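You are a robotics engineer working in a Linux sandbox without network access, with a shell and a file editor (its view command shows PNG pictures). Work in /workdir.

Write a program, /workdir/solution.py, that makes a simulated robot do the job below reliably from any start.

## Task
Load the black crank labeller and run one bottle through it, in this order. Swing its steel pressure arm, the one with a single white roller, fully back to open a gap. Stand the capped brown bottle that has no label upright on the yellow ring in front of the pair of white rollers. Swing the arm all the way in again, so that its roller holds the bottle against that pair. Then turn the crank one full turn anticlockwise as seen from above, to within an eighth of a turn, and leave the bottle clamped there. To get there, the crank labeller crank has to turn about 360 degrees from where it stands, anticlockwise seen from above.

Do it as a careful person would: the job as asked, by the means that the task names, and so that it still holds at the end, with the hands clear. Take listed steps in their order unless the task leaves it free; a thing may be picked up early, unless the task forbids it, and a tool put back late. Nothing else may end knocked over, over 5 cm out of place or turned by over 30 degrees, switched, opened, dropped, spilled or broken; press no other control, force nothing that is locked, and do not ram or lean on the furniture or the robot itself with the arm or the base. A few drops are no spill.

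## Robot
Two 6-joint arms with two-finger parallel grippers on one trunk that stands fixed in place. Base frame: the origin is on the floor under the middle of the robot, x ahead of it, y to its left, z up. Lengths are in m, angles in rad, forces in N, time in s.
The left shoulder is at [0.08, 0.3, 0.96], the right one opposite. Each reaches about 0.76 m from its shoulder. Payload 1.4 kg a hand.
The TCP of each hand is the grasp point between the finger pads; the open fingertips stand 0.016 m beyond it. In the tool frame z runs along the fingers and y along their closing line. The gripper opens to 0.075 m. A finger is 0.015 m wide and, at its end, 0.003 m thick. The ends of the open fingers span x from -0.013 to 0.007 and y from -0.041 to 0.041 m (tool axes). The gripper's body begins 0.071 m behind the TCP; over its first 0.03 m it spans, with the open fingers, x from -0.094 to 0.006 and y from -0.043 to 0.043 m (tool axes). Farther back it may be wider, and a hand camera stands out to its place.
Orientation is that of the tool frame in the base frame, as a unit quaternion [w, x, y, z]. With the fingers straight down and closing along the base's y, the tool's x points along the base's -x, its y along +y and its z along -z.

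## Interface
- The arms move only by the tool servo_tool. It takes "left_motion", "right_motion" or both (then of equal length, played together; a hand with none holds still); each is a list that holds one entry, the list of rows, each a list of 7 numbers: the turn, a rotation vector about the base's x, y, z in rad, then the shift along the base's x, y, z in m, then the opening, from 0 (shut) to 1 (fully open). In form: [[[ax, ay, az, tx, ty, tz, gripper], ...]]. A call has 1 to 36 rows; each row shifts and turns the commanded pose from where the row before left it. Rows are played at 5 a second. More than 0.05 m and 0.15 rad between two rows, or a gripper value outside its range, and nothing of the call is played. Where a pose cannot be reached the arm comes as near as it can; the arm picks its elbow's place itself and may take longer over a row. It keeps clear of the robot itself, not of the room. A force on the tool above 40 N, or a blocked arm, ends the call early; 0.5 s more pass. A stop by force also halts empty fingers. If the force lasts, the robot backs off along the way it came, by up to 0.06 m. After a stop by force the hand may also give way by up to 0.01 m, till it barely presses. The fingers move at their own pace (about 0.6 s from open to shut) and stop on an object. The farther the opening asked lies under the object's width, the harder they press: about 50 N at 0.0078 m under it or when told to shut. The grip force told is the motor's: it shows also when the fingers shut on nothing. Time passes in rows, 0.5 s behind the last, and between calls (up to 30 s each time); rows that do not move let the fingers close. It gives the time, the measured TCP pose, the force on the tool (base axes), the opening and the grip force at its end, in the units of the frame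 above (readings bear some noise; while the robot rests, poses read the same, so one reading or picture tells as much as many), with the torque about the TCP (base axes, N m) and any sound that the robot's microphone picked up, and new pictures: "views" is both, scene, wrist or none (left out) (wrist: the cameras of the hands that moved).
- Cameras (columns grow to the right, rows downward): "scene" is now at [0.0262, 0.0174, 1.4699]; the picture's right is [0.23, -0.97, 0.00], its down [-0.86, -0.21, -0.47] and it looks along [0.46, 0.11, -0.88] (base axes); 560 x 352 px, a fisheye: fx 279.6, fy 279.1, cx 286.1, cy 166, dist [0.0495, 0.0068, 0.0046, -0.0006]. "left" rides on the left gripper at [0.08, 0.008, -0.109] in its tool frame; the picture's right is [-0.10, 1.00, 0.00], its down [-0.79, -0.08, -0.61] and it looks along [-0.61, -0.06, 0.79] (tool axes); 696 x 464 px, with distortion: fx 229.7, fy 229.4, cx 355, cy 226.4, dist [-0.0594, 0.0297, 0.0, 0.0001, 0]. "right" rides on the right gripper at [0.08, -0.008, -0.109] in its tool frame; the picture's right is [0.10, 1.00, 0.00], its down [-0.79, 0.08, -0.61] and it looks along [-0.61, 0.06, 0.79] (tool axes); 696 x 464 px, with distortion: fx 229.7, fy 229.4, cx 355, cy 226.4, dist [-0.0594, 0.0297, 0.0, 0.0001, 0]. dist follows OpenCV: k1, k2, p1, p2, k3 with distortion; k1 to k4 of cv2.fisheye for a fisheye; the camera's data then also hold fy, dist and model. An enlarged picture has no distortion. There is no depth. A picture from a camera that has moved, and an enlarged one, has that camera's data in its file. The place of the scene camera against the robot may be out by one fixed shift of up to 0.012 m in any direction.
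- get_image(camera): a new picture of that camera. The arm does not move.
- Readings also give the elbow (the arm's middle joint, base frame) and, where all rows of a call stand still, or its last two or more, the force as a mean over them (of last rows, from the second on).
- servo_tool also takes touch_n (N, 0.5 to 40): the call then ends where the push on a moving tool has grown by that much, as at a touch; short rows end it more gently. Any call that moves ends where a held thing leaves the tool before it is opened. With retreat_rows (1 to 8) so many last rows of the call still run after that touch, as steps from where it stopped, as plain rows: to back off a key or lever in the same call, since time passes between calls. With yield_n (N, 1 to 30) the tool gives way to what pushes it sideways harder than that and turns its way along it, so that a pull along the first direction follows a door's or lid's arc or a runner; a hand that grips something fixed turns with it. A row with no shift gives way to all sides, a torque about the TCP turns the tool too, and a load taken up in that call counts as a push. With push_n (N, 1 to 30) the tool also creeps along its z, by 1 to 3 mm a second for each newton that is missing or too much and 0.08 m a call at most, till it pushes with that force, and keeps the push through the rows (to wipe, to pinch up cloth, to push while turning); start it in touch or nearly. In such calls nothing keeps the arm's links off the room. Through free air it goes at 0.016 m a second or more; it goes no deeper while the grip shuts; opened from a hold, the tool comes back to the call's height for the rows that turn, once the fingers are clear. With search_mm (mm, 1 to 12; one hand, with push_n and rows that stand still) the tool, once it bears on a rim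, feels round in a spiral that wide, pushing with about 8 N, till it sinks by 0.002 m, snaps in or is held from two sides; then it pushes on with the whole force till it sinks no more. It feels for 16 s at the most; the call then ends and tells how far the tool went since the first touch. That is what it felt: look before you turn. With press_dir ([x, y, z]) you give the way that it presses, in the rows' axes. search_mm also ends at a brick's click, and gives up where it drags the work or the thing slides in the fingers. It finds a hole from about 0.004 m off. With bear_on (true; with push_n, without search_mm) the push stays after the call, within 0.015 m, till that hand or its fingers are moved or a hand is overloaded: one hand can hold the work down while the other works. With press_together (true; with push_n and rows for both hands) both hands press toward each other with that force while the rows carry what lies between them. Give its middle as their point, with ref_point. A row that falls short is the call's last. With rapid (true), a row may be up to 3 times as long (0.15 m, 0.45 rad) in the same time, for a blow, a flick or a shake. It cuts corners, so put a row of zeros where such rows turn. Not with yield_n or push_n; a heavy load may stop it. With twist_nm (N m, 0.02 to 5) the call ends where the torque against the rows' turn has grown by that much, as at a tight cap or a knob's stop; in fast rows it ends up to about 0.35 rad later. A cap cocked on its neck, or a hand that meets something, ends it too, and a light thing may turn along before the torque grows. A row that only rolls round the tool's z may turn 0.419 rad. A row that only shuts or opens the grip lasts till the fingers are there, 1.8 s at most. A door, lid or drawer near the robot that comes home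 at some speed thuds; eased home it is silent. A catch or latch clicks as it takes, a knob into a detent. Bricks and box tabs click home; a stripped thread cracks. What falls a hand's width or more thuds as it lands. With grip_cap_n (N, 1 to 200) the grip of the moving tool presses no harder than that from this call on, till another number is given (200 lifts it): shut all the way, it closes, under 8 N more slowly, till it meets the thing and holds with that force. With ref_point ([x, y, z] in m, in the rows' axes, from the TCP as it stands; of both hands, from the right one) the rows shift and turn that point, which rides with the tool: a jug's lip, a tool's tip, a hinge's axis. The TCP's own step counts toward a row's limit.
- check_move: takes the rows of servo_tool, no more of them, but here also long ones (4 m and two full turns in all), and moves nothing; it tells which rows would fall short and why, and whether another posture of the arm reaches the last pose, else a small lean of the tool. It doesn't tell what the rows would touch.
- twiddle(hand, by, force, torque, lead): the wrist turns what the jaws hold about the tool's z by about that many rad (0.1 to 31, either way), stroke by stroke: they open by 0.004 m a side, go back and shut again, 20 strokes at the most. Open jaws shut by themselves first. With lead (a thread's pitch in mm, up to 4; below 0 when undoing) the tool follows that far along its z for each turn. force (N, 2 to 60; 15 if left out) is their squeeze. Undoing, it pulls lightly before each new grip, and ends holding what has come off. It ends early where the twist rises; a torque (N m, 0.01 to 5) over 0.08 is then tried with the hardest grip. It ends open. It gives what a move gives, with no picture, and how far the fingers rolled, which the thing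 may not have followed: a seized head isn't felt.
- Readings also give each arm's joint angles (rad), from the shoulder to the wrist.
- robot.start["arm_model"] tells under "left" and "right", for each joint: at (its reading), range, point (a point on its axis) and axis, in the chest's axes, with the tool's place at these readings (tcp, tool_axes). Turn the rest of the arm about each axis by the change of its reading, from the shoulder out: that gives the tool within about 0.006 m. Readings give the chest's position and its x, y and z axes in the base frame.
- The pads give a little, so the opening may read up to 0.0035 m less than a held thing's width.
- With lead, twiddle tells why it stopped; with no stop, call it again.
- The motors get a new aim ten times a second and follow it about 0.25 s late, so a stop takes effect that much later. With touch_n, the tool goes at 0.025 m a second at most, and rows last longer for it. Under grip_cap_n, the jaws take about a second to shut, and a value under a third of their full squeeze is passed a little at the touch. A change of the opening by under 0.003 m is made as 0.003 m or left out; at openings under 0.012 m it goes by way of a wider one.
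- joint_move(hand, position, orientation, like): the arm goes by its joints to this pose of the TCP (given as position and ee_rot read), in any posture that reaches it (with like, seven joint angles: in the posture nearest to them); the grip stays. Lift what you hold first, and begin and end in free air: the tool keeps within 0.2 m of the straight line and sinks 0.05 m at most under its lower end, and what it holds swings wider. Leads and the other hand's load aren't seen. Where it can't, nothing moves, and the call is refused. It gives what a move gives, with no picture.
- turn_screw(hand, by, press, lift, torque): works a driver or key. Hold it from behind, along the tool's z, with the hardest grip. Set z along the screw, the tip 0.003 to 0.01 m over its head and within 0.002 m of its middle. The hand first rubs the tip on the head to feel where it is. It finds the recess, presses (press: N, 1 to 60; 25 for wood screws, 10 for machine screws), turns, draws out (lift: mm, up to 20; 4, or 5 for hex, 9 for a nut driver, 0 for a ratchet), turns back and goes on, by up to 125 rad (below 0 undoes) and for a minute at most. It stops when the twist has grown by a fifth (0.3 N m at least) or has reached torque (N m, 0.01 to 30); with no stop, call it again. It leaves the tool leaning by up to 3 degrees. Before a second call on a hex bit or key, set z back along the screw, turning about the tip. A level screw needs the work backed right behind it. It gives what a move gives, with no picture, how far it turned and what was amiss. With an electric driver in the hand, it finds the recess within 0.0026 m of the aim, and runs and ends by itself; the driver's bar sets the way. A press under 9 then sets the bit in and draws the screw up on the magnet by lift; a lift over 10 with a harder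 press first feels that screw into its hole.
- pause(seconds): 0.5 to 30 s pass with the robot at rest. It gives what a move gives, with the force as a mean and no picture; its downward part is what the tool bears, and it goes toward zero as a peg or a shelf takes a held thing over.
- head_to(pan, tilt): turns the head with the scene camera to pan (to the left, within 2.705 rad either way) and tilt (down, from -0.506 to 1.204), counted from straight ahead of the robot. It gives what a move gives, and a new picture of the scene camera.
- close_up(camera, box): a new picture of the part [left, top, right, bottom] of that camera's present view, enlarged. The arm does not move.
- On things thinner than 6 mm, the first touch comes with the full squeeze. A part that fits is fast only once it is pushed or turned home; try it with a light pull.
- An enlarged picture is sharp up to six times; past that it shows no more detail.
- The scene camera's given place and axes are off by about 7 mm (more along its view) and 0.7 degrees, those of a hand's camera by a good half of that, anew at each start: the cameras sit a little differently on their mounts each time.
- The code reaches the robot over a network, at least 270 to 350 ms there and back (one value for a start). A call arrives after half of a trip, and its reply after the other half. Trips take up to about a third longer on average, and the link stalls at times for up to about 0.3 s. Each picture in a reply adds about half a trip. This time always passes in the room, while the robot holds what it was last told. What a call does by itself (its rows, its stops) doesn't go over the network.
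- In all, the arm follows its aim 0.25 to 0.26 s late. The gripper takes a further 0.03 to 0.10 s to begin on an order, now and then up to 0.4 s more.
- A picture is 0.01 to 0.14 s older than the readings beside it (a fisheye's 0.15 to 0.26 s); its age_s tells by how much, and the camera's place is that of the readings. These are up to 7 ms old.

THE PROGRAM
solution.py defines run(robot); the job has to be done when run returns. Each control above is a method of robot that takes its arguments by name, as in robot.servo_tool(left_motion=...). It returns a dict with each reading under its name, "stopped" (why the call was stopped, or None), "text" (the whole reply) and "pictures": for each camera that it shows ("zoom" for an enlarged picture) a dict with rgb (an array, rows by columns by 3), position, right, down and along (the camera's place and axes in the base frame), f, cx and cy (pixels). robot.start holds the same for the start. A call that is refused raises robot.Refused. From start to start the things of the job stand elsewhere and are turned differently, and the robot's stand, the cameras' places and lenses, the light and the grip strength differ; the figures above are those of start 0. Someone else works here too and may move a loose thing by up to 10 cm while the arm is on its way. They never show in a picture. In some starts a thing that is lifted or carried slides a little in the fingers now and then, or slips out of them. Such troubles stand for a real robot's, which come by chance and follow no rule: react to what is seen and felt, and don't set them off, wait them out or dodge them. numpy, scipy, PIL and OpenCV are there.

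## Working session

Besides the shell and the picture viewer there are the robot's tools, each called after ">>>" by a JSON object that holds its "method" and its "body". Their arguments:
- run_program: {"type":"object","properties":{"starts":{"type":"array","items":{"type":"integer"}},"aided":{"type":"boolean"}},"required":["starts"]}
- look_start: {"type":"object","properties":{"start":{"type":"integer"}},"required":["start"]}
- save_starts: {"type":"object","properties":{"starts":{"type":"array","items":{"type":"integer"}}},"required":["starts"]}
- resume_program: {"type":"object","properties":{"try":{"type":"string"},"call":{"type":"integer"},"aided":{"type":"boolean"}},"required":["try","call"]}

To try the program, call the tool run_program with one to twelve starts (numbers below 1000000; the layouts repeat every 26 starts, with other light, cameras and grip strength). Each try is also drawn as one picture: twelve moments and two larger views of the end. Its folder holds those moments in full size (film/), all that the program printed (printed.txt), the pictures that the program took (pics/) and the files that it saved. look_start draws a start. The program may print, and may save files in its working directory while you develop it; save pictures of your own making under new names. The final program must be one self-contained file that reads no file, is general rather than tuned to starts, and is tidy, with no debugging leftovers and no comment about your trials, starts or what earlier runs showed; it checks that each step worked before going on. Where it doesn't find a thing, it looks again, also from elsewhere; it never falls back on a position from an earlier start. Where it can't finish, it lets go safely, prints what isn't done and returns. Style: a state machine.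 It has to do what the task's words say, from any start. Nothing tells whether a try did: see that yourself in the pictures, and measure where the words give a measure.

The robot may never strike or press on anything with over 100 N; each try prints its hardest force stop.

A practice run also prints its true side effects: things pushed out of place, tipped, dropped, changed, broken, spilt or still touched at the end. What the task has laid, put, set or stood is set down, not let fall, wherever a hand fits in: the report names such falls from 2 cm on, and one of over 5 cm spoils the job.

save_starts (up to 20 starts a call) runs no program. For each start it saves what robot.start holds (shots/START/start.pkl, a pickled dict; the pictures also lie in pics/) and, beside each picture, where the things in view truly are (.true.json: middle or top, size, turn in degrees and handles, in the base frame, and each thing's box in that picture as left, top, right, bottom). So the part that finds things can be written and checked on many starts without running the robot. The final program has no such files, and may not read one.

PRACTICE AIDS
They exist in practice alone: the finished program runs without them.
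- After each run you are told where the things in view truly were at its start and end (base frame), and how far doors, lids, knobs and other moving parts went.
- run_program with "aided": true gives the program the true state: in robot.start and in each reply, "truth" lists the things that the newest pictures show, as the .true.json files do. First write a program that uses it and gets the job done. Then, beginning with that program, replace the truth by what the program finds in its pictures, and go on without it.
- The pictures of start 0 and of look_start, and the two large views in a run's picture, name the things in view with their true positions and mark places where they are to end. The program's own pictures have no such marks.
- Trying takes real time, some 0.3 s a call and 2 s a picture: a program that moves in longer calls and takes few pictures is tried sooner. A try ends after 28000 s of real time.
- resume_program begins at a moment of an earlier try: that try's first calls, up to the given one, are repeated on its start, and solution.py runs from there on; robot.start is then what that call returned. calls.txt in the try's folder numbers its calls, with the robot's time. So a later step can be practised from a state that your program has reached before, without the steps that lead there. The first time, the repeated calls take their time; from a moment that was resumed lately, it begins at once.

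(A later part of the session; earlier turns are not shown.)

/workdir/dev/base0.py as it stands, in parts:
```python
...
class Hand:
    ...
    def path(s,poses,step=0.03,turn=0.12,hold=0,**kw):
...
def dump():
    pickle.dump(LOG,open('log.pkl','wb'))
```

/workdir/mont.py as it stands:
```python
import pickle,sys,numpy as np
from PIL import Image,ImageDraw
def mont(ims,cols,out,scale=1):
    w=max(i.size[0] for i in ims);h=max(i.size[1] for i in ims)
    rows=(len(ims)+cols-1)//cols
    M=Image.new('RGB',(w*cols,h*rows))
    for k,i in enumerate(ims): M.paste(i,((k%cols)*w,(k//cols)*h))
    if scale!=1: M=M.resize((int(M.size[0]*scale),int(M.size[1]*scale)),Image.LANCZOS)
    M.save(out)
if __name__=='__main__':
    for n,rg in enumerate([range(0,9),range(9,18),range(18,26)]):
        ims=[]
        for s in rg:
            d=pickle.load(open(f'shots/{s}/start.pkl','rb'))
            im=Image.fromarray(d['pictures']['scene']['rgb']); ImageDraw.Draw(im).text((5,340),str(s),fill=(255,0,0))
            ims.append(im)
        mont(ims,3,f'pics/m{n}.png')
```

View /workdir/pics/z.png

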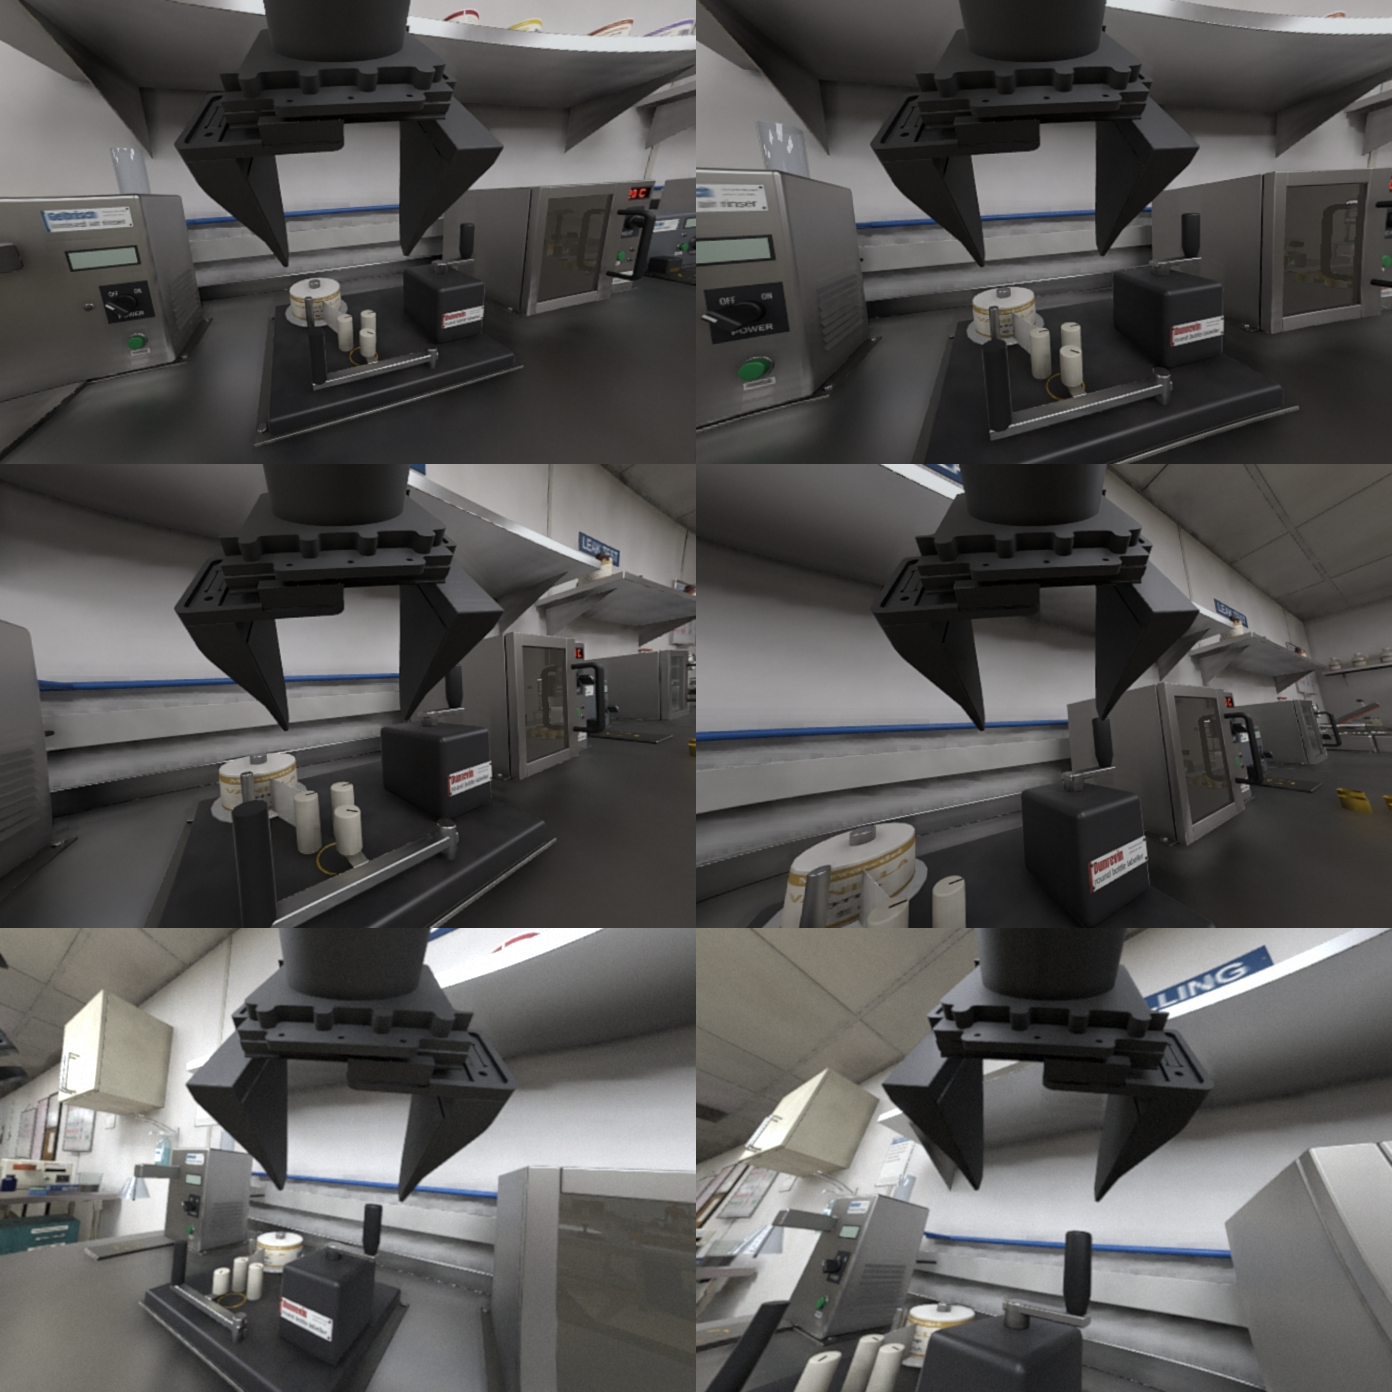

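```bash
cd /workdir/dev; cat > meas.py <<'E'
import json,numpy as np
from scipy.optimize import least_squares
from scipy.spatial.transform import Rotation as Rot
np.set_printoptions(precision=4,suppress=True)
J=lambda n:json.load(open(f'../runs/004_start0/pics/{n}_zoom.json'))
c2,c3,c4=J('002'),J('003'),J('004')
R0=np.array([c3['right'],c3['down'],c3['along']]).T;p0=np.array(c3['position'])
def proj(x,c,P):
    R=Rot.from_rotvec(x[:3]).as_matrix()@R0;q=R.T@(np.array(P)-p0-x[3:6]);return np.array([q[0]/q[2]*c['f']+c['cx'],q[1]/q[2]*c['f']+c['cy']])
def ray(x,c,uv):
    R=Rot.from_rotvec(x[:3]).as_matrix()@R0;return p0+x[3:6],R@np.array([(uv[0]-c['cx'])/c['f'],(uv[1]-c['cy'])/c['f'],1])
obs=[(c3,(283.5,431),(.62,.16),None),(c3,(250,307),(.648,.18),0),(c3,(331,314.5),(.648,.14),0),(c3,(269.5,380),(.598,.16),1),(c3,(441,479),(.57,.075),2),(c3,(85,345),(.57,.235),3),
(c3,(244,124),(.775,.21),4),(c4,(297,180),(.66,-.06),5),(c4,(155,283),(.66,-.005),6),(c3,(332,396),(.648,.14),None),(c3,(440,524),(.57,.075),None)]
def f(x):
    return np.r_[np.concatenate([proj(x,c,(*xy,.93 if k is None else x[6+k]))-uv for c,uv,xy,k in obs]),x[:3]/0.012,x[3:6]/0.01]
r=least_squares(f,np.r_[np.zeros(6),.985,.985,.96,1.02,1.0,1.12,1.05]);x=r.x
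print(np.degrees(x[:3]),x[3:6],'heights',x[6:]-.93,r.fun)
O=np.array([.62,.16,.93])
def onz(c,uv,z):
    o,d=ray(x,c,uv);return o+d*(z-o[2])/d[2]-O
def onx(c,uv,X):
    o,d=ray(x,c,uv);return o+d*(X-o[0])/d[0]-O
for n,c,uv,z in [('gb top FL',c4,(54,392),1.03),('gb top FR',c4,(243,406),1.03),('gb top BL',c4,(70,246),1.03),('gb top BR',c4,(245,259),1.03),('gb bot FL',c4,(45,535),.93),('gb bot FR',c4,(226,550),.93),
  ('deck FL',c2,(107,368),.93),('deck FR',c2,(445,407),.93),('deck BL',c2,(178,211),.93),('plate FL',c2,(93,385),.903),('plate FR',c2,(461,425),.903),('post',c3,(188,303),.93)]:
    print(n,onz(c,uv,z))
for uv in [(53,459),(225,477),(53,496),(221,515),(61,460)]: print(onx(c4,uv,.61))
for n,c,P,w in [('drive',c3,(.648,.14,.985),50),('press',c3,(.598,.16,.985),47),('handle',c3,(.57,.235,1.01),43),('crankh',c4,(.66,-.06,1.11),55),('reel',c3,(.775,.21,.99),192),('flange',c3,(.775,.21,.95),232),('ring',c3,(.62,.16,.93),85),('pivot',c3,(.57,.075,.96),32)]:
    o,d=ray(x,c,(c['cx'],c['cy']));print(n,w/c['f']*np.dot(np.array(P)-o,d)/2)
E
python3 meas.py; python3 - <<'E'
import pickle
L=pickle.load(open('/workdir/runs/006_start0/log.pkl','rb'))
for t,r in L:
    print(t,{c:p['rgb'].shape for c,p in r['pictures'].items()}, 'truth' in r)
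print(L[4][1].keys()); print({k:v for k,v in L[5][1]['pictures']['zoom'].items() if k!='rgb'})
for t in L[-2][1]['truth']: print(t)
E
```

```text
[-0.0482 -0.112  -0.0611] [0.0004 0.0022 0.0101] heights [0.0548 0.0547 0.0304 0.0913 0.0734 0.185  0.1213] [ 0.0977 -0.3402 -0.3168 -0.227  -0.8099  0.281  -0.7904  0.0569 -0.1523
 -0.004   0.5136 -0.0882 -0.3406  0.0256 -0.7815 -0.1505  1.8317  0.2349
  1.1303  0.5192 -0.3386 -0.3043 -0.0701 -0.1629 -0.0889  0.0372  0.2231
  1.0124]
gb top FL [-0.021  -0.1227  0.1   ]
gb top FR [-0.0177 -0.2085  0.1   ]
gb top BL [ 0.0931 -0.1209  0.1   ]
gb top BR [ 0.0953 -0.2093  0.1   ]
gb bot FL [-0.0161 -0.1236  0.    ]
gb bot FR [-0.0128 -0.2139  0.    ]
deck FL [-0.0704  0.1369  0.    ]
deck FR [-0.0706 -0.2191  0.    ]
deck BL [0.2207 0.1391 0.    ]
plate FL [-0.0735  0.1566 -0.027 ]
plate FR [-0.0692 -0.2392 -0.027 ]
post [0.0886 0.0708 0.    ]
[-0.01   -0.1243  0.0473]
[-0.01   -0.2072  0.0472]
[-0.01   -0.1258  0.0221]
[-0.01   -0.2086  0.0213]
[-0.01   -0.1282  0.0472]
drive 0.012159281729984433
press 0.01094406196275033
handle 0.009632278457258578
crankh 0.012251641048359272
reel 0.05229488918627446
flange 0.06510320619211579
ring 0.02116747822881961
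pivot 0.007329943915649793
start {'scene': (352, 560, 3), 'right': (464, 696, 3), 'left': (464, 696, 3)} True
head {'scene': (352, 560, 3)} True
z {'zoom': (560, 560, 3)} True
L {'left': (464, 696, 3)} True
L {'scene': (352, 560, 3), 'left': (464, 696, 3)} True
zL {'zoom': (460, 696, 3)} True
L {'scene': (352, 560, 3), 'left': (464, 696, 3)} True
zL {'zoom': (460, 696, 3)} True
L {'scene': (352, 560, 3), 'left': (464, 696, 3)} True
zL {'zoom': (460, 696, 3)} True
L {'scene': (352, 560, 3), 'left': (464, 696, 3)} True
zL {'zoom': (460, 696, 3)} True
R {'scene': (352, 560, 3), 'right': (464, 696, 3)} True
R {'scene': (352, 560, 3), 'right': (464, 696, 3)} True
R {'scene': (352, 560, 3), 'right': (464, 696, 3)} True
z {'zoom': (560, 560, 3)} True
dict_keys(['stopped', 'text', 'time_s', 'left_position', 'left_ee_rot', 'left_contact_force', 'left_moment', 'left_width', 'left_finger_force', 'left_joint angles', 'left_elbow', 'right_position', 'right_ee_rot', 'right_contact_force', 'right_moment', 'right_width', 'right_finger_force', 'right_joint angles', 'right_elbow', "left joints allow a turn about the tool's z of", 'chest position', 'chest axes', 'head pan, tilt', 'truth', 'pictures'])
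{'position': array([0.3295, 0.2573, 1.1776]), 'right': array([0.2833, 0.9571, 0.0615]), 'down': array([ 0.1925, -0.1196,  0.974 ]), 'along': array([ 0.9395, -0.2641, -0.2181]), 'f': 366.1, 'cx': 347.9, 'cy': 372.2, 'age_s': 0.015}
{'name': 'crank labeller pressure arm', 'centre': [0.571, 0.183, 0.965], 'handles': [[0.57, 0.235, 0.987]], 'moves': 'turns', 'axis': [0.0, 0.0, -1.0], 'pivot': [0.57, 0.075, 0.931], 'now': 50.0, 'shut_open': [0.0, 50.0]}
{'name': 'unlabelled full bottle', 'centre': [0.414, -0.119, 0.945], 'size': [0.039, 0.039, 0.091], 'yaw': 46.0, 'tilt': 0, 'foot_top_z': [0.9, 0.991]}
{'name': 'labeller cradle', 'top': [0.62, 0.16, 0.93], 'size': [0.044, 0.044], 'yaw': -90.0}
{'name': 'crank labeller crank', 'centre': [0.66, -0.043, 1.067], 'handles': [[0.66, -0.06, 1.091]], 'moves': 'turns', 'axis': [0.0, 0.0, 1.0], 'pivot': [0.66, -0.005, 1.031], 'now': 0.0, 'shut_open': [0.0, 360.0]}
{'name': 'bottle cap', 'centre': [0.414, -0.119, 0.986], 'size': [0.028, 0.028, 0.016], 'yaw': 46.0, 'tilt': 0, 'foot_top_z': [0.978, 0.994]}
{'name': 'open amber bottle', 'centre': [0.4, 0.43, 0.945], 'size': [0.039, 0.039, 0.091], 'yaw': 0.0, 'tilt': 0, 'foot_top_z': [0.9, 0.991]}
{'name': 'crank labeller pressure roller', 'centre': [0.598, 0.16, 0.97], 'moves': 'turns', 'axis': [0.0, 0.0, 1.0], 'pivot': [0.598, 0.16, 0.931], 'now': -0.0, 'shut_open': [0.0, 360.0]}
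{'name': 'crank labeller right drive roller', 'centre': [0.648, 0.14, 0.958], 'moves': 'turns', 'axis': [0.0, 0.0, 1.0], 'pivot': [0.648, 0.14, 0.95], 'now': 0.0, 'shut_open': [0.0, 360.0]}
{'name': 'crank labeller left drive roller', 'centre': [0.648, 0.18, 0.958], 'moves': 'turns', 'axis': [0.0, 0.0, 1.0], 'pivot': [0.648, 0.18, 0.95], 'now': 0.0, 'shut_open': [0.0, 360.0]}
{'name': 'shrink oven door', 'centre': [0.658, -0.355, 1.039], 'handles': [[0.612, -0.448, 1.039]], 'moves': 'turns', 'axis': [0.0, 0.0, -1.0], 'pivot': [0.652, -0.22, 0.904], 'now': 0.0, 'shut_open': [0.0, 120.0]}
{'name': 'crank labeller label reel', 'centre': [0.775, 0.21, 0.966], 'moves': 'turns', 'axis': [0.0, 0.0, 1.0], 'pivot': [0.775, 0.21, 0.96], 'now': 0.0, 'shut_open': [0.0, 360.0]}
```

```bash
cd /workdir; python3 -c "
from mont import mont
from PIL import Image
f=['runs/006_start0/pics/038_zoom.png','runs/006_start0/pics/031_zoom.png','runs/006_start0/pics/033_zoom.png']
mont([Image.open(f[0]),Image.open(f[1]).rotate(180)],2,'pics/z.png')"
```

```text
(no output)
```

View /workdir/pics/z.png

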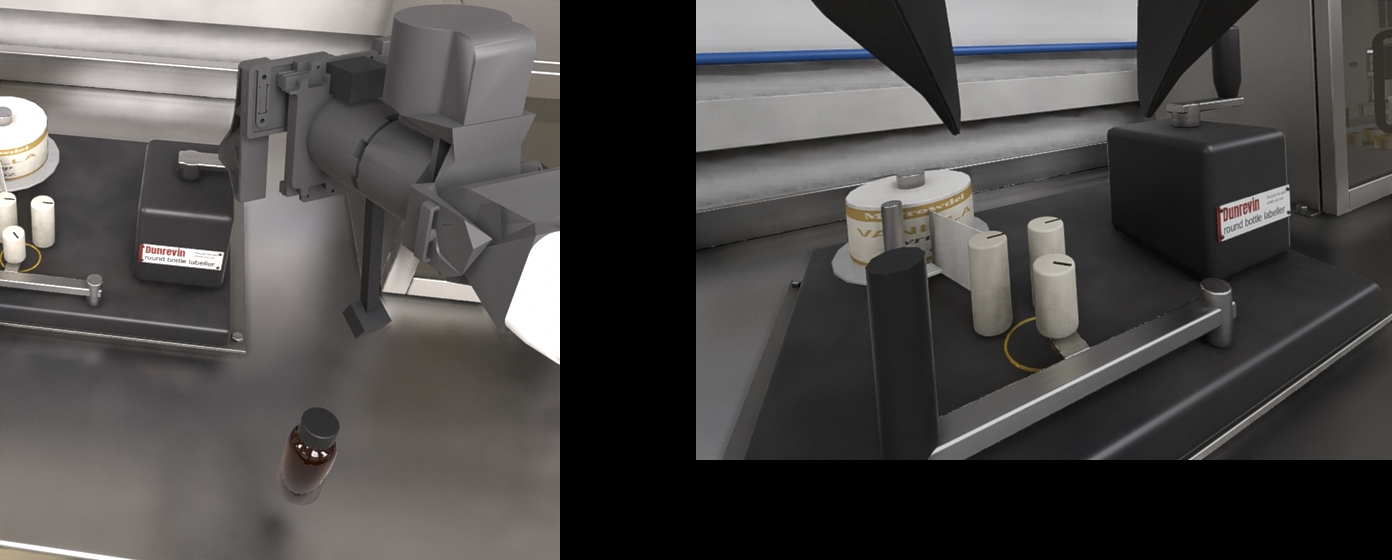

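```bash
cd /workdir/dev; cat > vis.py <<'E'
import cv2
import numpy as np
from scipy.spatial.transform import Rotation

UP = np.array([0.0, 0.0, 1.0])
BRIGHT, DARK, EITHER = 1, -1, 0

def turn(vector):
    return cv2.Rodrigues(np.asarray(vector, float))[0]

def turn_vector(matrix):
    return Rotation.from_matrix(matrix).as_rotvec()

def unit(v):
    return v / np.maximum(np.linalg.norm(v, axis=-1, keepdims=True), 1e-12)

def pose(position=(0, 0, 0), axes=np.eye(3)):
    T = np.eye(4)
    T[:3, :3], T[:3, 3] = axes, position
    return T

def inv(T):
    return pose(-T[:3, :3].T @ T[:3, 3], T[:3, :3].T)

def apply(T, points):
    return np.asarray(points, float) @ T[:3, :3].T + T[:3, 3]

def nudged(T, x):
    return pose(T[:3, 3] + x[:3], turn(x[3:6]) @ T[:3, :3])

def sample(image, px):
    flat = px.reshape(-1, 2).astype(np.float32)
    pad = -len(flat) % 1024
    grid = np.concatenate([flat, np.zeros((pad, 2), np.float32)]).reshape(-1, 1024, 2)
    out = cv2.remap(image, grid, None, cv2.INTER_LINEAR, borderMode=cv2.BORDER_REPLICATE)
    return out.reshape((-1,) + image.shape[2:])[:len(flat)].reshape(px.shape[:-1] + image.shape[2:])

class View:
    def __init__(self, picture):
        self.rgb = np.asarray(picture["rgb"])
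        u, _, vt = np.linalg.svd(np.array([picture[k] for k in ("right", "down", "along")], float).T)
        self.pose = pose(picture["position"], u @ vt)
        self.focal = np.array([picture["f"], picture.get("fy", picture["f"])], float)
        self.centre = np.array([picture["cx"], picture["cy"]], float) + PIXOFF
        self.model, self.dist = picture.get("model"), picture.get("dist")
        self.size = np.array(self.rgb.shape[1::-1])
        self.grey = cv2.GaussianBlur(self.rgb.astype(np.float32).mean(axis=2), (0, 0), 0.7)
        self.hidden = None

    def project(self, q):
        xy = q[..., :2] / np.maximum(q[..., 2:], 1e-3)
        r2 = np.sum(xy ** 2, axis=-1, keepdims=True)
        if self.model == "fisheye":
            r = np.sqrt(r2) + 1e-9
            a = np.arctan(r)
            xy = xy * a * (1 + sum(k * a ** (2 * i + 2) for i, k in enumerate(self.dist))) / r
        elif self.model == "radial":
            k1, k2, p1, p2, k3 = self.dist
            r2 = np.minimum(r2, 5.0)
            x, y = xy[..., :1], xy[..., 1:]
            xy = xy * (1 + k1 * r2 + k2 * r2 ** 2 + k3 * r2 ** 3) + np.concatenate(
                [2 * p1 * x * y + p2 * (r2 + 2 * x * x), p1 * (r2 + 2 * y * y) + 2 * p2 * x * y], axis=-1)
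        return xy * self.focal + self.centre

    def shows(self, px, margin=4):
        return np.all((px > margin) & (px < self.size - 1 - margin), axis=-1)
PIXOFF=0.0

class Cylinder:
    def __init__(self, frame, radius, low, high, tone, ends="tb", count=8):
        self.frame, self.radius, self.low, self.high = frame, radius, low, high
        self.tone, self.ends, self.count = tone, ends, count

    def outline(self, eye):
        facing = np.arctan2(eye[1], eye[0])
        half = np.arccos(min(self.radius / np.hypot(eye[0], eye[1]), 0.99))
        s = (np.arange(self.count) + 0.5) / self.count
        rows = []
        for side in (-1, 1):
            out = np.tile([np.cos(facing + side * half), np.sin(facing + side * half), 0], (self.count, 1))
            z = self.low + (self.high - self.low) * (0.05 + 0.9 * s)
            rows.append((self.radius * out + np.outer(z, UP), np.tile(UP, (self.count, 1)), out))
        for end, z, up in (("t", self.high, 1), ("b", self.low, -1)):
            if end in self.ends:
                far = up * (eye[2] - z) > 0
                a = facing + far * np.pi + (np.pi - half if far else half) * 0.85 * (2 * s - 1)
                out = np.stack([np.cos(a), np.sin(a), 0 * a], axis=1)
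                rows.append((self.radius * out + z * UP, out[:, [1, 0, 2]] * [-1, 1, 0], out + up * UP))
        points, along, out = (np.concatenate(c) for c in zip(*rows))
        return points, along, out, np.ones(len(points), bool)

    def blocks(self, eye, rays):
        a = np.sum(rays[:, :2] ** 2, axis=1) + 1e-12
        b = rays[:, :2] @ eye[:2] / a
        root = b ** 2 - (eye[:2] @ eye[:2] - self.radius ** 2) / a
        width = np.sqrt(np.maximum(root, 0))
        tz = (np.array([[self.low], [self.high]]) - eye[2]) / (rays[:, 2] + 1e-12)
        near, far = np.maximum(-b - width, tz.min(axis=0)), np.minimum(-b + width, tz.max(axis=0))
        return (root > 0) & (near < far) & (near < 0.99) & (far > 0)

class Block:
    def __init__(self, frame, low, high, rounding, tone, count=8, floor=False):
        self.frame, self.low, self.high = frame, np.array(low, float), np.array(high, float)
        self.rounding, self.tone, self.count, self.floor = rounding, tone, count, floor

    def outline(self, eye):
        ends = np.array([self.low + self.rounding, self.high - self.rounding])
        s = 0.05 + 0.9 * (np.arange(self.count) + 0.5) / self.count
        points, along, faces = [], [], []
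        for k in range(3):
            i, j = (k + 1) % 3, (k + 2) % 3
            if ends[1, k] - ends[0, k] < 0.012:
                continue
            for a in (0, 1):
                for b in (0, 1):
                    if not self.floor and ((i, a) == (2, 0) or (j, b) == (2, 0)):
                        continue
                    p, face = np.empty((self.count, 3)), np.zeros((self.count, 3))
                    p[:, i], p[:, j], p[:, k] = ends[a, i], ends[b, j], ends[0, k] + s * (ends[1, k] - ends[0, k])
                    face[:, i], face[:, j] = 2 * a - 1, 2 * b - 1
                    points.append(p), faces.append(face), along.append(np.tile(np.eye(3)[k], (self.count, 1)))
        points, along, faces = np.concatenate(points), np.concatenate(along), np.concatenate(faces)
        out = unit(np.cross(along, points - eye))
        out *= np.sign(np.sum(out * faces, axis=1, keepdims=True))
        return points + self.rounding * out, along, out, np.all(out * faces >= 0, axis=1)

    def blocks(self, eye, rays):
        inset = 0.3 * self.rounding
        t = (np.array([self.low + inset, self.high - inset])[:, None] - eye) / (rays + 1e-12)
        near, far = t.min(axis=0).max(axis=1), t.max(axis=0).min(axis=1)
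        return (near < far) & (near < 0.99) & (far > 0)

class Ring:
    def __init__(self, frame, radius, width, count=24):
        self.frame, self.radius, self.width, self.count, self.tone = frame, radius, width, count, BRIGHT

    def outline(self, eye):
        a = np.arange(self.count) * 2 * np.pi / self.count
        out = np.stack([np.cos(a), np.sin(a), 0 * a], axis=1)
        out, side = np.concatenate([out, out]), np.repeat([1, -1], self.count)[:, None]
        return out * (self.radius + side * self.width / 2), np.cross(UP, out), out * side, np.ones(len(out), bool)

    def blocks(self, eye, rays):
        return np.zeros(len(rays), bool)

def outlines(parts, camera):
    rows = []
    for k, part in enumerate(parts):
        frame = part.frame
        p, along, out, ok = part.outline(apply(inv(frame), camera[:3, 3]))
        rows.append((apply(frame, p), along @ frame[:3, :3].T, out @ frame[:3, :3].T, ok, np.full(len(p), k)))
    return [np.concatenate(c) for c in zip(*rows)]

class Edges:
    def __init__(self, view, parts, camera):
        points, along, out, ok, owner = outlines(parts, camera)
        eye, to_camera = camera[:3, 3], inv(camera)
        across = unit(np.cross(along, points - eye))
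        across *= np.sign(np.sum(across * out, axis=1, keepdims=True))
        local = apply(to_camera, points)
        px = view.project(local)
        tangent = unit(view.project(apply(to_camera, points + 1e-4 * along)) - px)
        normal = tangent[:, ::-1] * [1, -1]
        normal *= np.sign(np.sum(normal * (view.project(apply(to_camera, points + 1e-4 * across)) - px), axis=1))[:, None]
        ok &= (local[:, 2] > 0.03) & view.shows(px)
        for k, part in enumerate(parts):
            to_part = inv(part.frame)
            ok &= (owner == k) | ~part.blocks(apply(to_part, eye), (points - eye) @ to_part[:3, :3].T)
        tones = [part.tone for part in parts]
        ok &= np.array([t is not None for t in tones])[owner]
        if view.hidden is not None:
            ok &= sample(view.hidden, px) < 0.5
        self.index = np.flatnonzero(ok)
        self.px, self.normal, self.tangent, self.owner = px[ok], normal[ok], tangent[ok], owner[ok]
        self.tone = np.array([t or 0 for t in tones])[self.owner]

    def strength(self, view, px, gap=1.0):
        shape = (-1,) + (1,) * (px.ndim - 2)
        normal, tangent = self.normal.reshape(shape + (2,)), self.tangent.reshape(shape + (2,))
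        inner, outer = (sum(sample(view.grey, px + side * gap * normal + t * tangent) for t in (-1.2, 0, 1.2)) / 3
                        for side in (-1, 1))
        tone = self.tone.reshape(shape)
        step = np.where(tone == 0, np.abs(inner - outer), tone * (inner - outer))
        return step, step / (np.abs(step) + 3 + 0.08 * (inner + outer))

    def match(self, view, reach):
        d = np.arange(-reach - 0.5, reach + 0.75, 0.5)
        step, strength = self.strength(view, self.px[:, None] + d[None, :, None] * self.normal[:, None])
        a, b, c = step[:, :-2], step[:, 1:-1], step[:, 2:]
        merit = np.where((b >= a) & (b > c), strength[:, 1:-1], 0) * np.exp(-(d[1:-1] / reach) ** 2)
        n, best = np.arange(len(merit)), merit.argmax(axis=1)
        a, b, c = a[n, best], b[n, best], c[n, best]
        offset = d[best + 1] + 0.25 * np.clip((c - a) / np.maximum(2 * b - a - c, 1e-6), -1, 1)
        return offset, np.where(merit[n, best] > 0, strength[n, best + 1], 0)

def fit(view, model, x, spread, reaches=(6, 4, 3, 2, 2), prior=None):
    x, spread = np.array(x, float), np.asarray(spread, float)
    prior = np.zeros(len(x)) if prior is None else prior
    for reach in reaches:
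        edges = Edges(view, *model(x))
        if len(edges.px) < 8:
            return x, 0.0
        offset, strength = edges.match(view, reach)
        slopes = []
        for step in np.diag(spread * 1e-2):
            parts, camera = model(x + step)
            px = view.project(apply(inv(camera), outlines(parts, camera)[0][edges.index]))
            slopes.append(np.sum((px - edges.px) * edges.normal, axis=1) * 1e2)
        J, dx = np.array(slopes).T, np.zeros(len(x))
        J[np.abs(J).max(axis=1) > 20 * np.percentile(np.abs(J).max(axis=1), 90)] = 0
        for scale in reach * np.array([1, 0.5, 0.3, 0.25]):
            w = strength ** 2 / (1 + ((offset - J @ dx) / scale) ** 2)
            dx = np.linalg.solve(J.T @ (w[:, None] * J) + np.eye(len(x)), J.T @ (w * offset) - (x - prior) / spread)
        x += dx * spread
    edges = Edges(view, *model(x))
    return x, float(np.mean(edges.strength(view, edges.px)[1])) if len(edges.px) >= 8 else 0.0

def best_shift(view, edges, reach, step=1.5):
    d = np.arange(-reach, reach + 0.1, step)
    shifts = np.stack(np.meshgrid(d, d), axis=-1).reshape(-1, 2)
    score = edges.strength(view, edges.px[:, None] + shifts, gap=1.8)[1].mean(axis=0)
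    return shifts[score.argmax()], score.max()

def draw(view, edges, scale=1):
    im = cv2.resize(np.ascontiguousarray(view.rgb), None, fx=scale, fy=scale, interpolation=cv2.INTER_CUBIC)
    off, st = edges.match(view, 2)
    for p, s, o in zip(edges.px, st, off):
        q = (p + 0.5) * scale - 0.5
        cv2.circle(im, (int(q[0] * 16), int(q[1] * 16)), 18, (0, 255, 0) if s > 0.25 and abs(o) < 0.8 else (255, 255, 0) if s > 0.25 else (255, 0, 0), -1, cv2.LINE_AA, 4)
    return im
E
cat > ba.py <<'E'
import pickle,sys
from vis import *
import vis
from PIL import Image
sys.path.insert(0,'..')
from mont import mont
np.set_printoptions(precision=4,suppress=True,linewidth=200)
P0=dict(dr=.012,dh=.055,dl=.001,pr=.011,ph=.055,pl=.025,rr=.052,rh=.06,rl=.015,fr=.065,fz=.012,ringr=.021,ringw=.002,hr=.0095,hh=.09,cr=.012,ch=.186,cl=.14,
 gx0=-.02,gx1=.10,gy0=-.21,gy1=-.12,gh=.10,gr=.006,ny0=-.205,ny1=-.129,nz0=.03,nz1=.055,dx0=-.07,dx1=.22,dy0=-.22,dy1=.14,vr=.007,vh=.03,bw=.007,bz0=.018,bz1=.025)
def parts(P,arm=0.,crank=-np.pi/2):
    g=type('g',(),P);at=lambda x,y:pose([x,y,0])
    A=pose([-.05,-.085,0],turn([0,0,arm]));C=pose([.04,-.165,0],turn([0,0,crank]));I=pose()
    return [Cylinder(at(.028,.02),g.dr,g.dl,g.dh,BRIGHT),Cylinder(at(.028,-.02),g.dr,g.dl,g.dh,BRIGHT),
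      Cylinder(A@at(.028,.085),g.pr,g.pl,g.ph,BRIGHT,count=6),Cylinder(at(.155,.05),g.rr,g.rl,g.rh,BRIGHT,'t',10),
      Cylinder(at(.155,.05),g.fr,g.fz-.002,g.fz,BRIGHT,'b',14),Ring(pose([0,0,.0005]),g.ringr,g.ringw),
      Cylinder(A@at(0,.16),g.hr,.027,g.hh,DARK,'t'),Cylinder(C@at(.055,0),g.cr,g.cl,g.ch,DARK,'t'),
      Block(I,[g.gx0,g.gy0,-.01],[g.gx1,g.gy1,g.gh],g.gr,DARK),Block(I,[g.gx0-.001,g.ny0,g.nz0],[g.gx0-.0005,g.ny1,g.nz1],0,BRIGHT,floor=True),
      Block(I,[g.dx0,g.dy0,-.03],[g.dx1,g.dy1,0],.005,DARK,count=12),Cylinder(A,g.vr,0,g.vh,BRIGHT,'t',4),Block(A,[-g.bw,.01,g.bz0],[g.bw,.15,g.bz1],.001,BRIGHT,floor=True)]
def locate(v,cam0,pts,reach=36):
    best=None
    for roll in np.radians([-4,0,4]):
      for fwd in (-.012,0,.012):
        c=cam0@pose([0,0,fwd],turn([0,0,roll]));e=Edges(v,pts,c)
        s,sc=best_shift(v,e,reach)
        if best is None or sc>best[0]: best=(sc,c@pose([0,0,0],turn([s[1]/v.focal[0],-s[0]/v.focal[0],0])*1))
    c=best[1]
    x,q=fit(v,lambda x:(pts,nudged(c,x)),np.zeros(6),[.015]*3+[.06]*3,(8,6,6,4,4,3,2,2))
    return nudged(c,x),q
if __name__=='__main__':
    L=pickle.load(open('../runs/006_start0/log.pkl','rb'))
    B=pose([.62,.16,.93]);V=[];ims=[]
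    for t,r in L[2:]:
        for c,p in r['pictures'].items():
            if c=='scene':continue
            v=View(p);c0=inv(B)@v.pose
            cam,q=locate(v,c0,parts(P0),36*v.focal[0]/230 if t!='z' else 40)
            print(t,c,round(q,2),'dpos',(cam[:3,3]-c0[:3,3])*1000,'drot',np.degrees(turn_vector(cam[:3,:3]@c0[:3,:3].T)))
            V.append((v,cam,q));im=Image.fromarray(draw(v,Edges(v,parts(P0),cam)));ims.append(im.rotate(180) if t!='z' else im)
    pickle.dump(V,open('V.pkl','wb'))
    mont(ims,4,'../pics/z.png',0.7)
E
time python3 ba.py
```

```text
z zoom 0.49 dpos [ 4.5113  5.2352 12.7473] drot [-0.3213  0.1468 -0.0922]
L left 0.51 dpos [-6.6896 -0.5838  4.5365] drot [ 0.0938 -1.638   2.3326]
L left 0.49 dpos [-3.8359 -1.8247  8.6584] drot [-0.0341 -0.9085  2.1   ]
zL zoom 0.49 dpos [-2.8241 -2.9617  8.7476] drot [ 0.113  -0.7382  2.0716]
L left 0.5 dpos [-6.85   -0.0555  1.7117] drot [-0.8794 -1.5126  2.1068]
zL zoom 0.47 dpos [-5.3468 -0.3026  5.2811] drot [-0.9135 -0.8935  2.1076]
L left 0.43 dpos [-5.7958 -3.0368  5.1092] drot [-0.0418 -0.6075  1.9262]
zL zoom 0.4 dpos [-5.1973 -3.1593  5.9864] drot [ 0.0679 -0.3205  1.852 ]
L left 0.51 dpos [-4.7769 -2.5529  5.3553] drot [-0.1092  0.2382  1.91  ]
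zL zoom 0.45 dpos [-4.0374 -4.0416  7.694 ] drot [0.2374 0.5649 1.9102]
R right 0.42 dpos [ 1.445  -2.7923 -0.7213] drot [ 1.8823 -0.04    0.2121]
R right 0.43 dpos [-5.494  -3.7819 -1.4929] drot [1.2714 0.011  0.4179]
R right 0.58 dpos [-7.6608 -3.7086  2.7316] drot [-0.0347 -0.1199  0.3523]
z zoom 0.38 dpos [ 7.5838 -6.5573 10.643 ] drot [ 0.9666  0.4154 -0.1411]
real	0m18.286s
user	0m17.165s
sys	0m2.295s
```

View /workdir/pics/z.png

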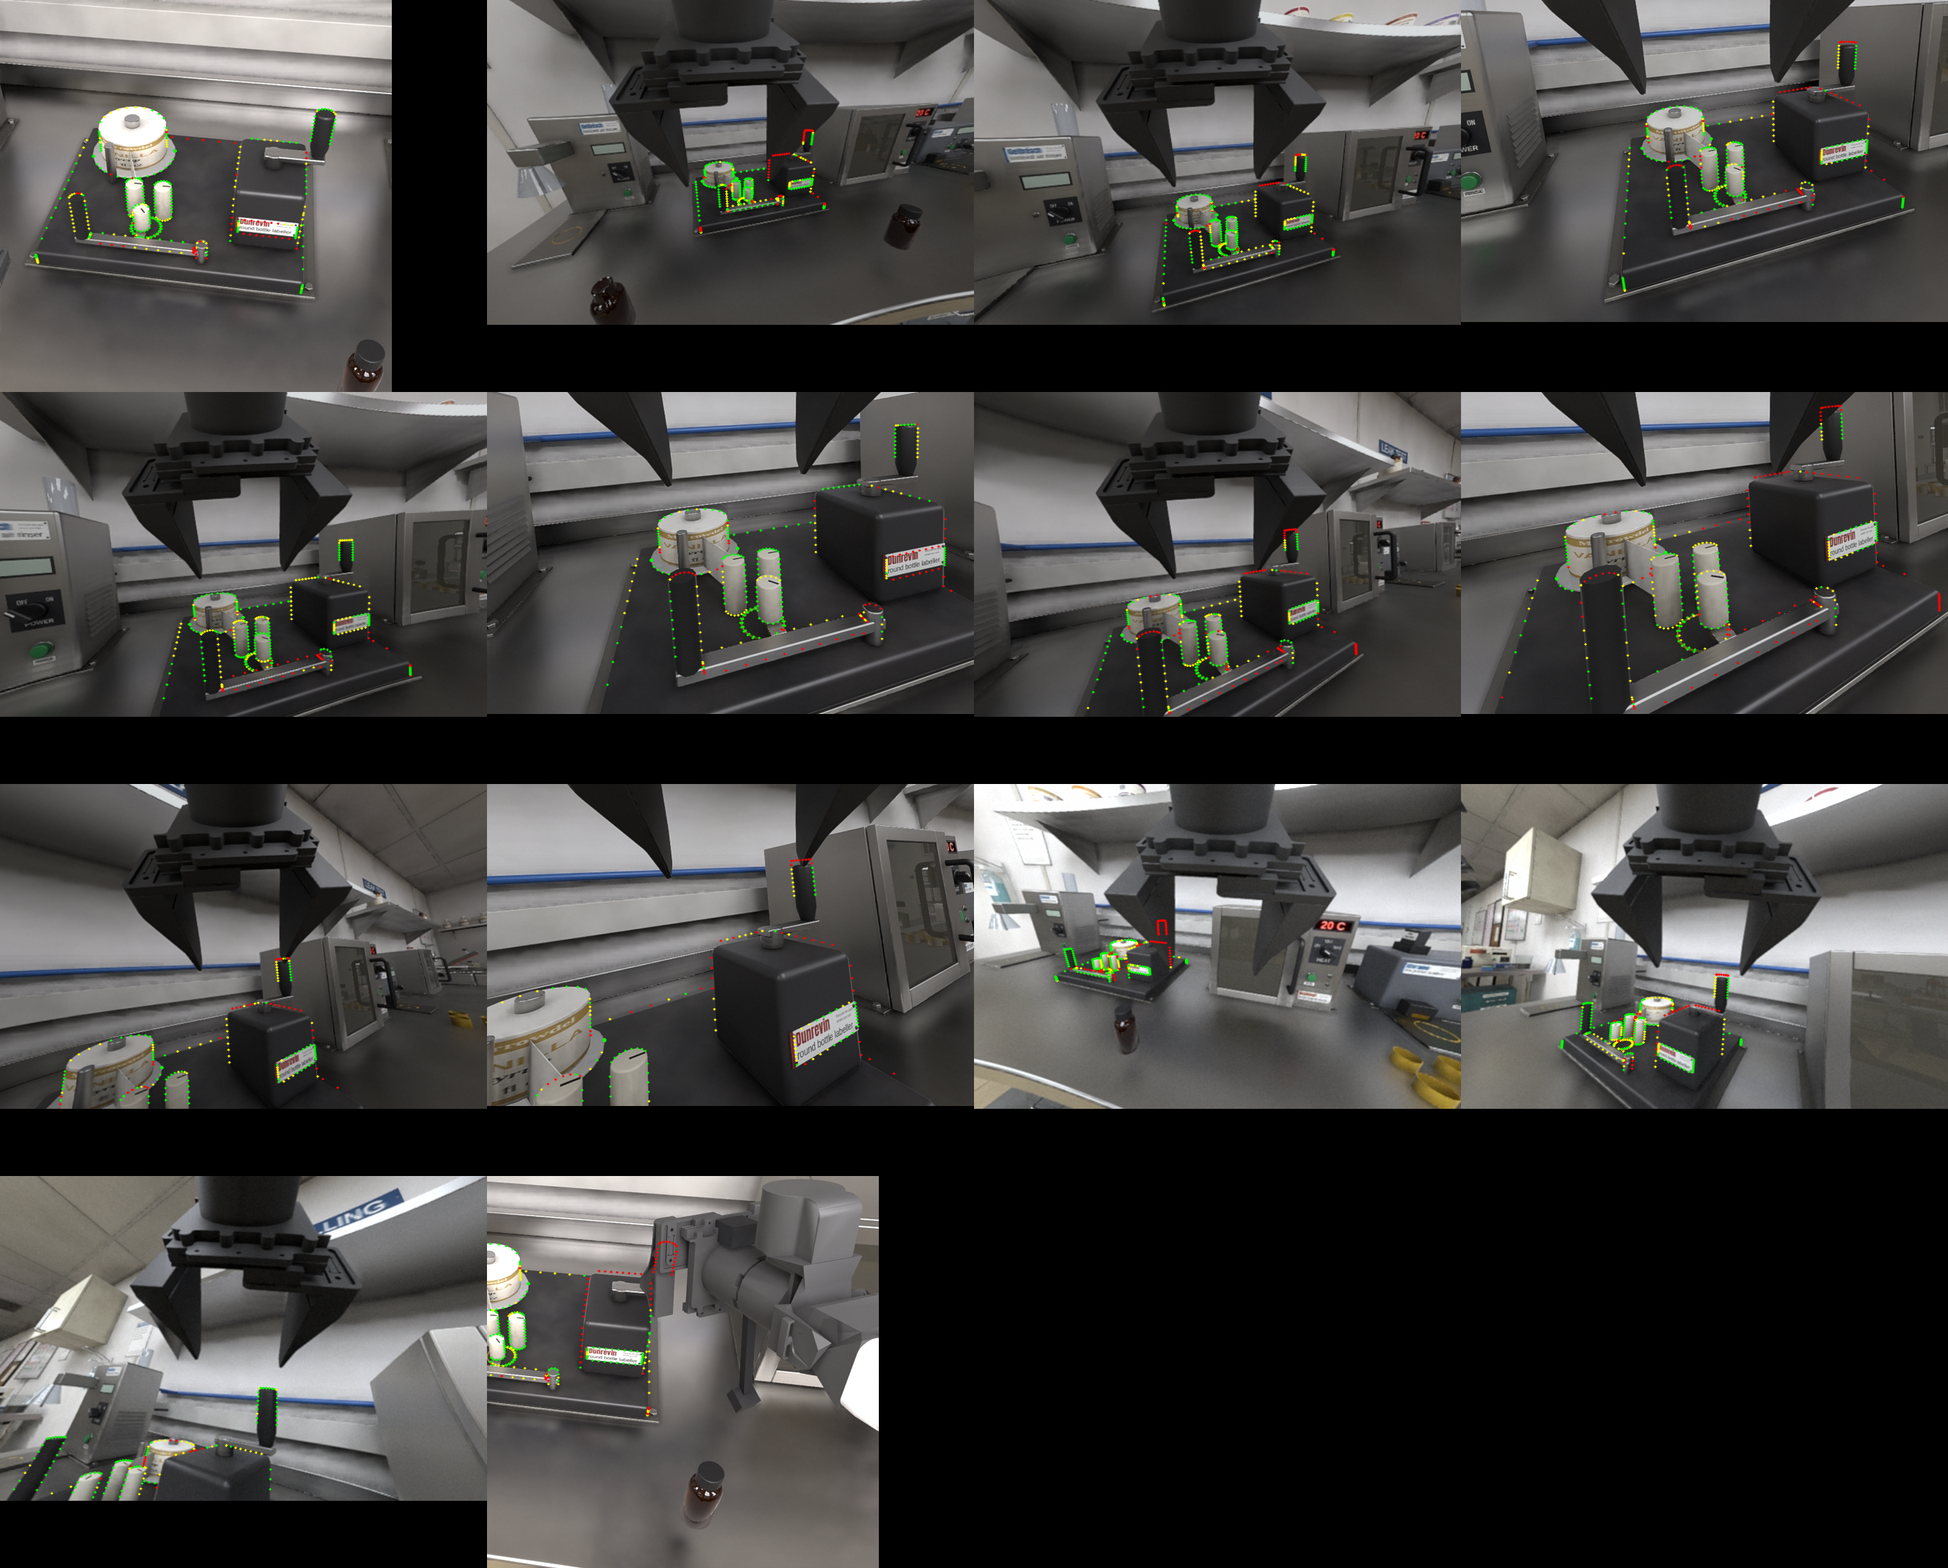

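```bash
cd /workdir/dev; cat > ba2.py <<'E'
from ba import *
V=pickle.load(open('V.pkl','rb'));V=[V[i] for i in (0,2,3,4,5,6,7,8,9,11,12)]
cams=[c for v,c,q in V];V=[v for v,c,q in V]
P=dict(P0);P.update(gh=.095,nz0=.026,nz1=.051,ny1=-.131,bz0=.014,bz1=.022)
K=list(P);n=len(K)
for it,reach in enumerate([7,7,6,5,4,4,3,3,2,2,2]):
    rows=[];offs=[];ws=[]
    for i,(v,c) in enumerate(zip(V,cams)):
        e=Edges(v,parts(P),c);o,s=e.match(v,reach*(1 if v.model else 1.4));J=np.zeros((len(o),n+6*len(V)))
        def d(pp,cc): return np.sum((v.project(apply(inv(cc),outlines(pp,cc)[0][e.index]))-e.px)*e.normal,axis=1)
        for k,key in enumerate(K): J[:,k]=d(parts({**P,key:P[key]+1e-5}),c)/1e-5*0.003
        for k in range(6):
            x=np.zeros(6);x[k]=1e-5;J[:,n+6*i+k]=d(parts(P),nudged(c,x))/1e-5*0.02
        rows.append(J);offs.append(o);ws.append(s**2)
    J=np.vstack(rows);o=np.concatenate(offs);w0=np.concatenate(ws);dx=np.zeros(J.shape[1])
    for sc in reach*np.array([1,.5,.3,.3]):
        w=w0/(1+((o-J@dx)/sc)**2);dx=np.linalg.solve(J.T@(w[:,None]*J)+np.eye(len(dx))*.5,J.T@(w*o))
    for k,key in enumerate(K):P[key]+=dx[k]*.003
    cams=[nudged(c,dx[n+6*i:n+6*i+6]*.02) for i,c in enumerate(cams)]
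    print(it,np.sqrt(np.sum(w*o*o)/w.sum()))
print({k:round(float(v),4) for k,v in P.items()})
B=pose([.62,.16,.93]);ims=[]
for v,cam in zip(V,cams):
    c0=inv(B)@v.pose;e=Edges(v,parts(P),cam)
    print(round(float(np.mean(e.strength(v,e.px)[1])),2),'dpos',(cam[:3,3]-c0[:3,3])*1000,'drot',np.degrees(turn_vector(cam[:3,:3]@c0[:3,:3].T)))
    ims.append(Image.fromarray(draw(v,e)))
mont([ims[0],ims[6].rotate(180),ims[9].rotate(180),ims[10].rotate(180)],2,'../pics/z.png')
pickle.dump(P,open('P.pkl','wb'))
E
time python3 ba2.py
```

```text
0 1.9373160962129652
1 0.6385853012861028
2 0.5513560447617941
3 0.453502577772307
4 0.40992956403687225
5 0.38868008117739916
6 0.3422237779867984
7 0.32944117844836607
8 0.2757992139085024
9 0.26806322846504316
10 0.2738855449023339
{'dr': 0.0119, 'dh': 0.0548, 'dl': 0.0024, 'pr': 0.0111, 'ph': 0.0555, 'pl': 0.0244, 'rr': 0.0523, 'rh': 0.0627, 'rl': 0.015, 'fr': 0.0653, 'fz': 0.0127, 'ringr': 0.0208, 'ringw': 0.0024, 'hr': 0.0091, 'hh': 0.0916, 'cr': 0.0116, 'ch': 0.1854, 'cl': 0.14, 'gx0': -0.0192, 'gx1': 0.101, 'gy0': -0.2093, 'gy1': -0.1209, 'gh': 0.1004, 'gr': 0.0093, 'ny0': -0.2053, 'ny1': -0.1283, 'nz0': 0.0331, 'nz1': 0.0573, 'dx0': -0.0691, 'dx1': 0.2298, 'dy0': -0.2193, 'dy1': 0.1392, 'vr': 0.0068, 'vh': 0.0318, 'bw': 0.0068, 'bz0': 0.0141, 'bz1': 0.0233}
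0.64 dpos [-1.2176  5.9149  5.3431] drot [-0.3203 -0.5039 -0.1431]
0.57 dpos [-8.142   0.5069  1.2576] drot [-0.9759 -1.9721  2.3144]
0.62 dpos [-7.7408 -0.0897  0.7744] drot [-0.9293 -1.9139  2.2875]
0.63 dpos [-7.8272 -0.5527  0.922 ] drot [-1.0839 -1.8712  2.3147]
0.66 dpos [-7.3487 -0.9473  0.6838] drot [-1.0628 -1.7659  2.2835]
0.55 dpos [-8.1031 -1.5963  0.6625] drot [-1.0684 -1.5216  2.1411]
0.55 dpos [-7.7981 -1.7081  0.5853] drot [-1.0355 -1.4178  2.0902]
0.61 dpos [-7.5177 -0.0403  0.164 ] drot [-1.4566 -1.0193  2.0404]
0.62 dpos [-7.2083 -0.4613  0.5618] drot [-1.4536 -0.9943  1.9679]
0.48 dpos [-5.961  -2.9027  2.3588] drot [ 0.5552 -0.301   0.5288]
0.61 dpos [-5.1938 -4.0917  2.4835] drot [0.1565 0.0429 0.6614]
real	0m9.065s
user	0m10.054s
sys	0m0.168s
```

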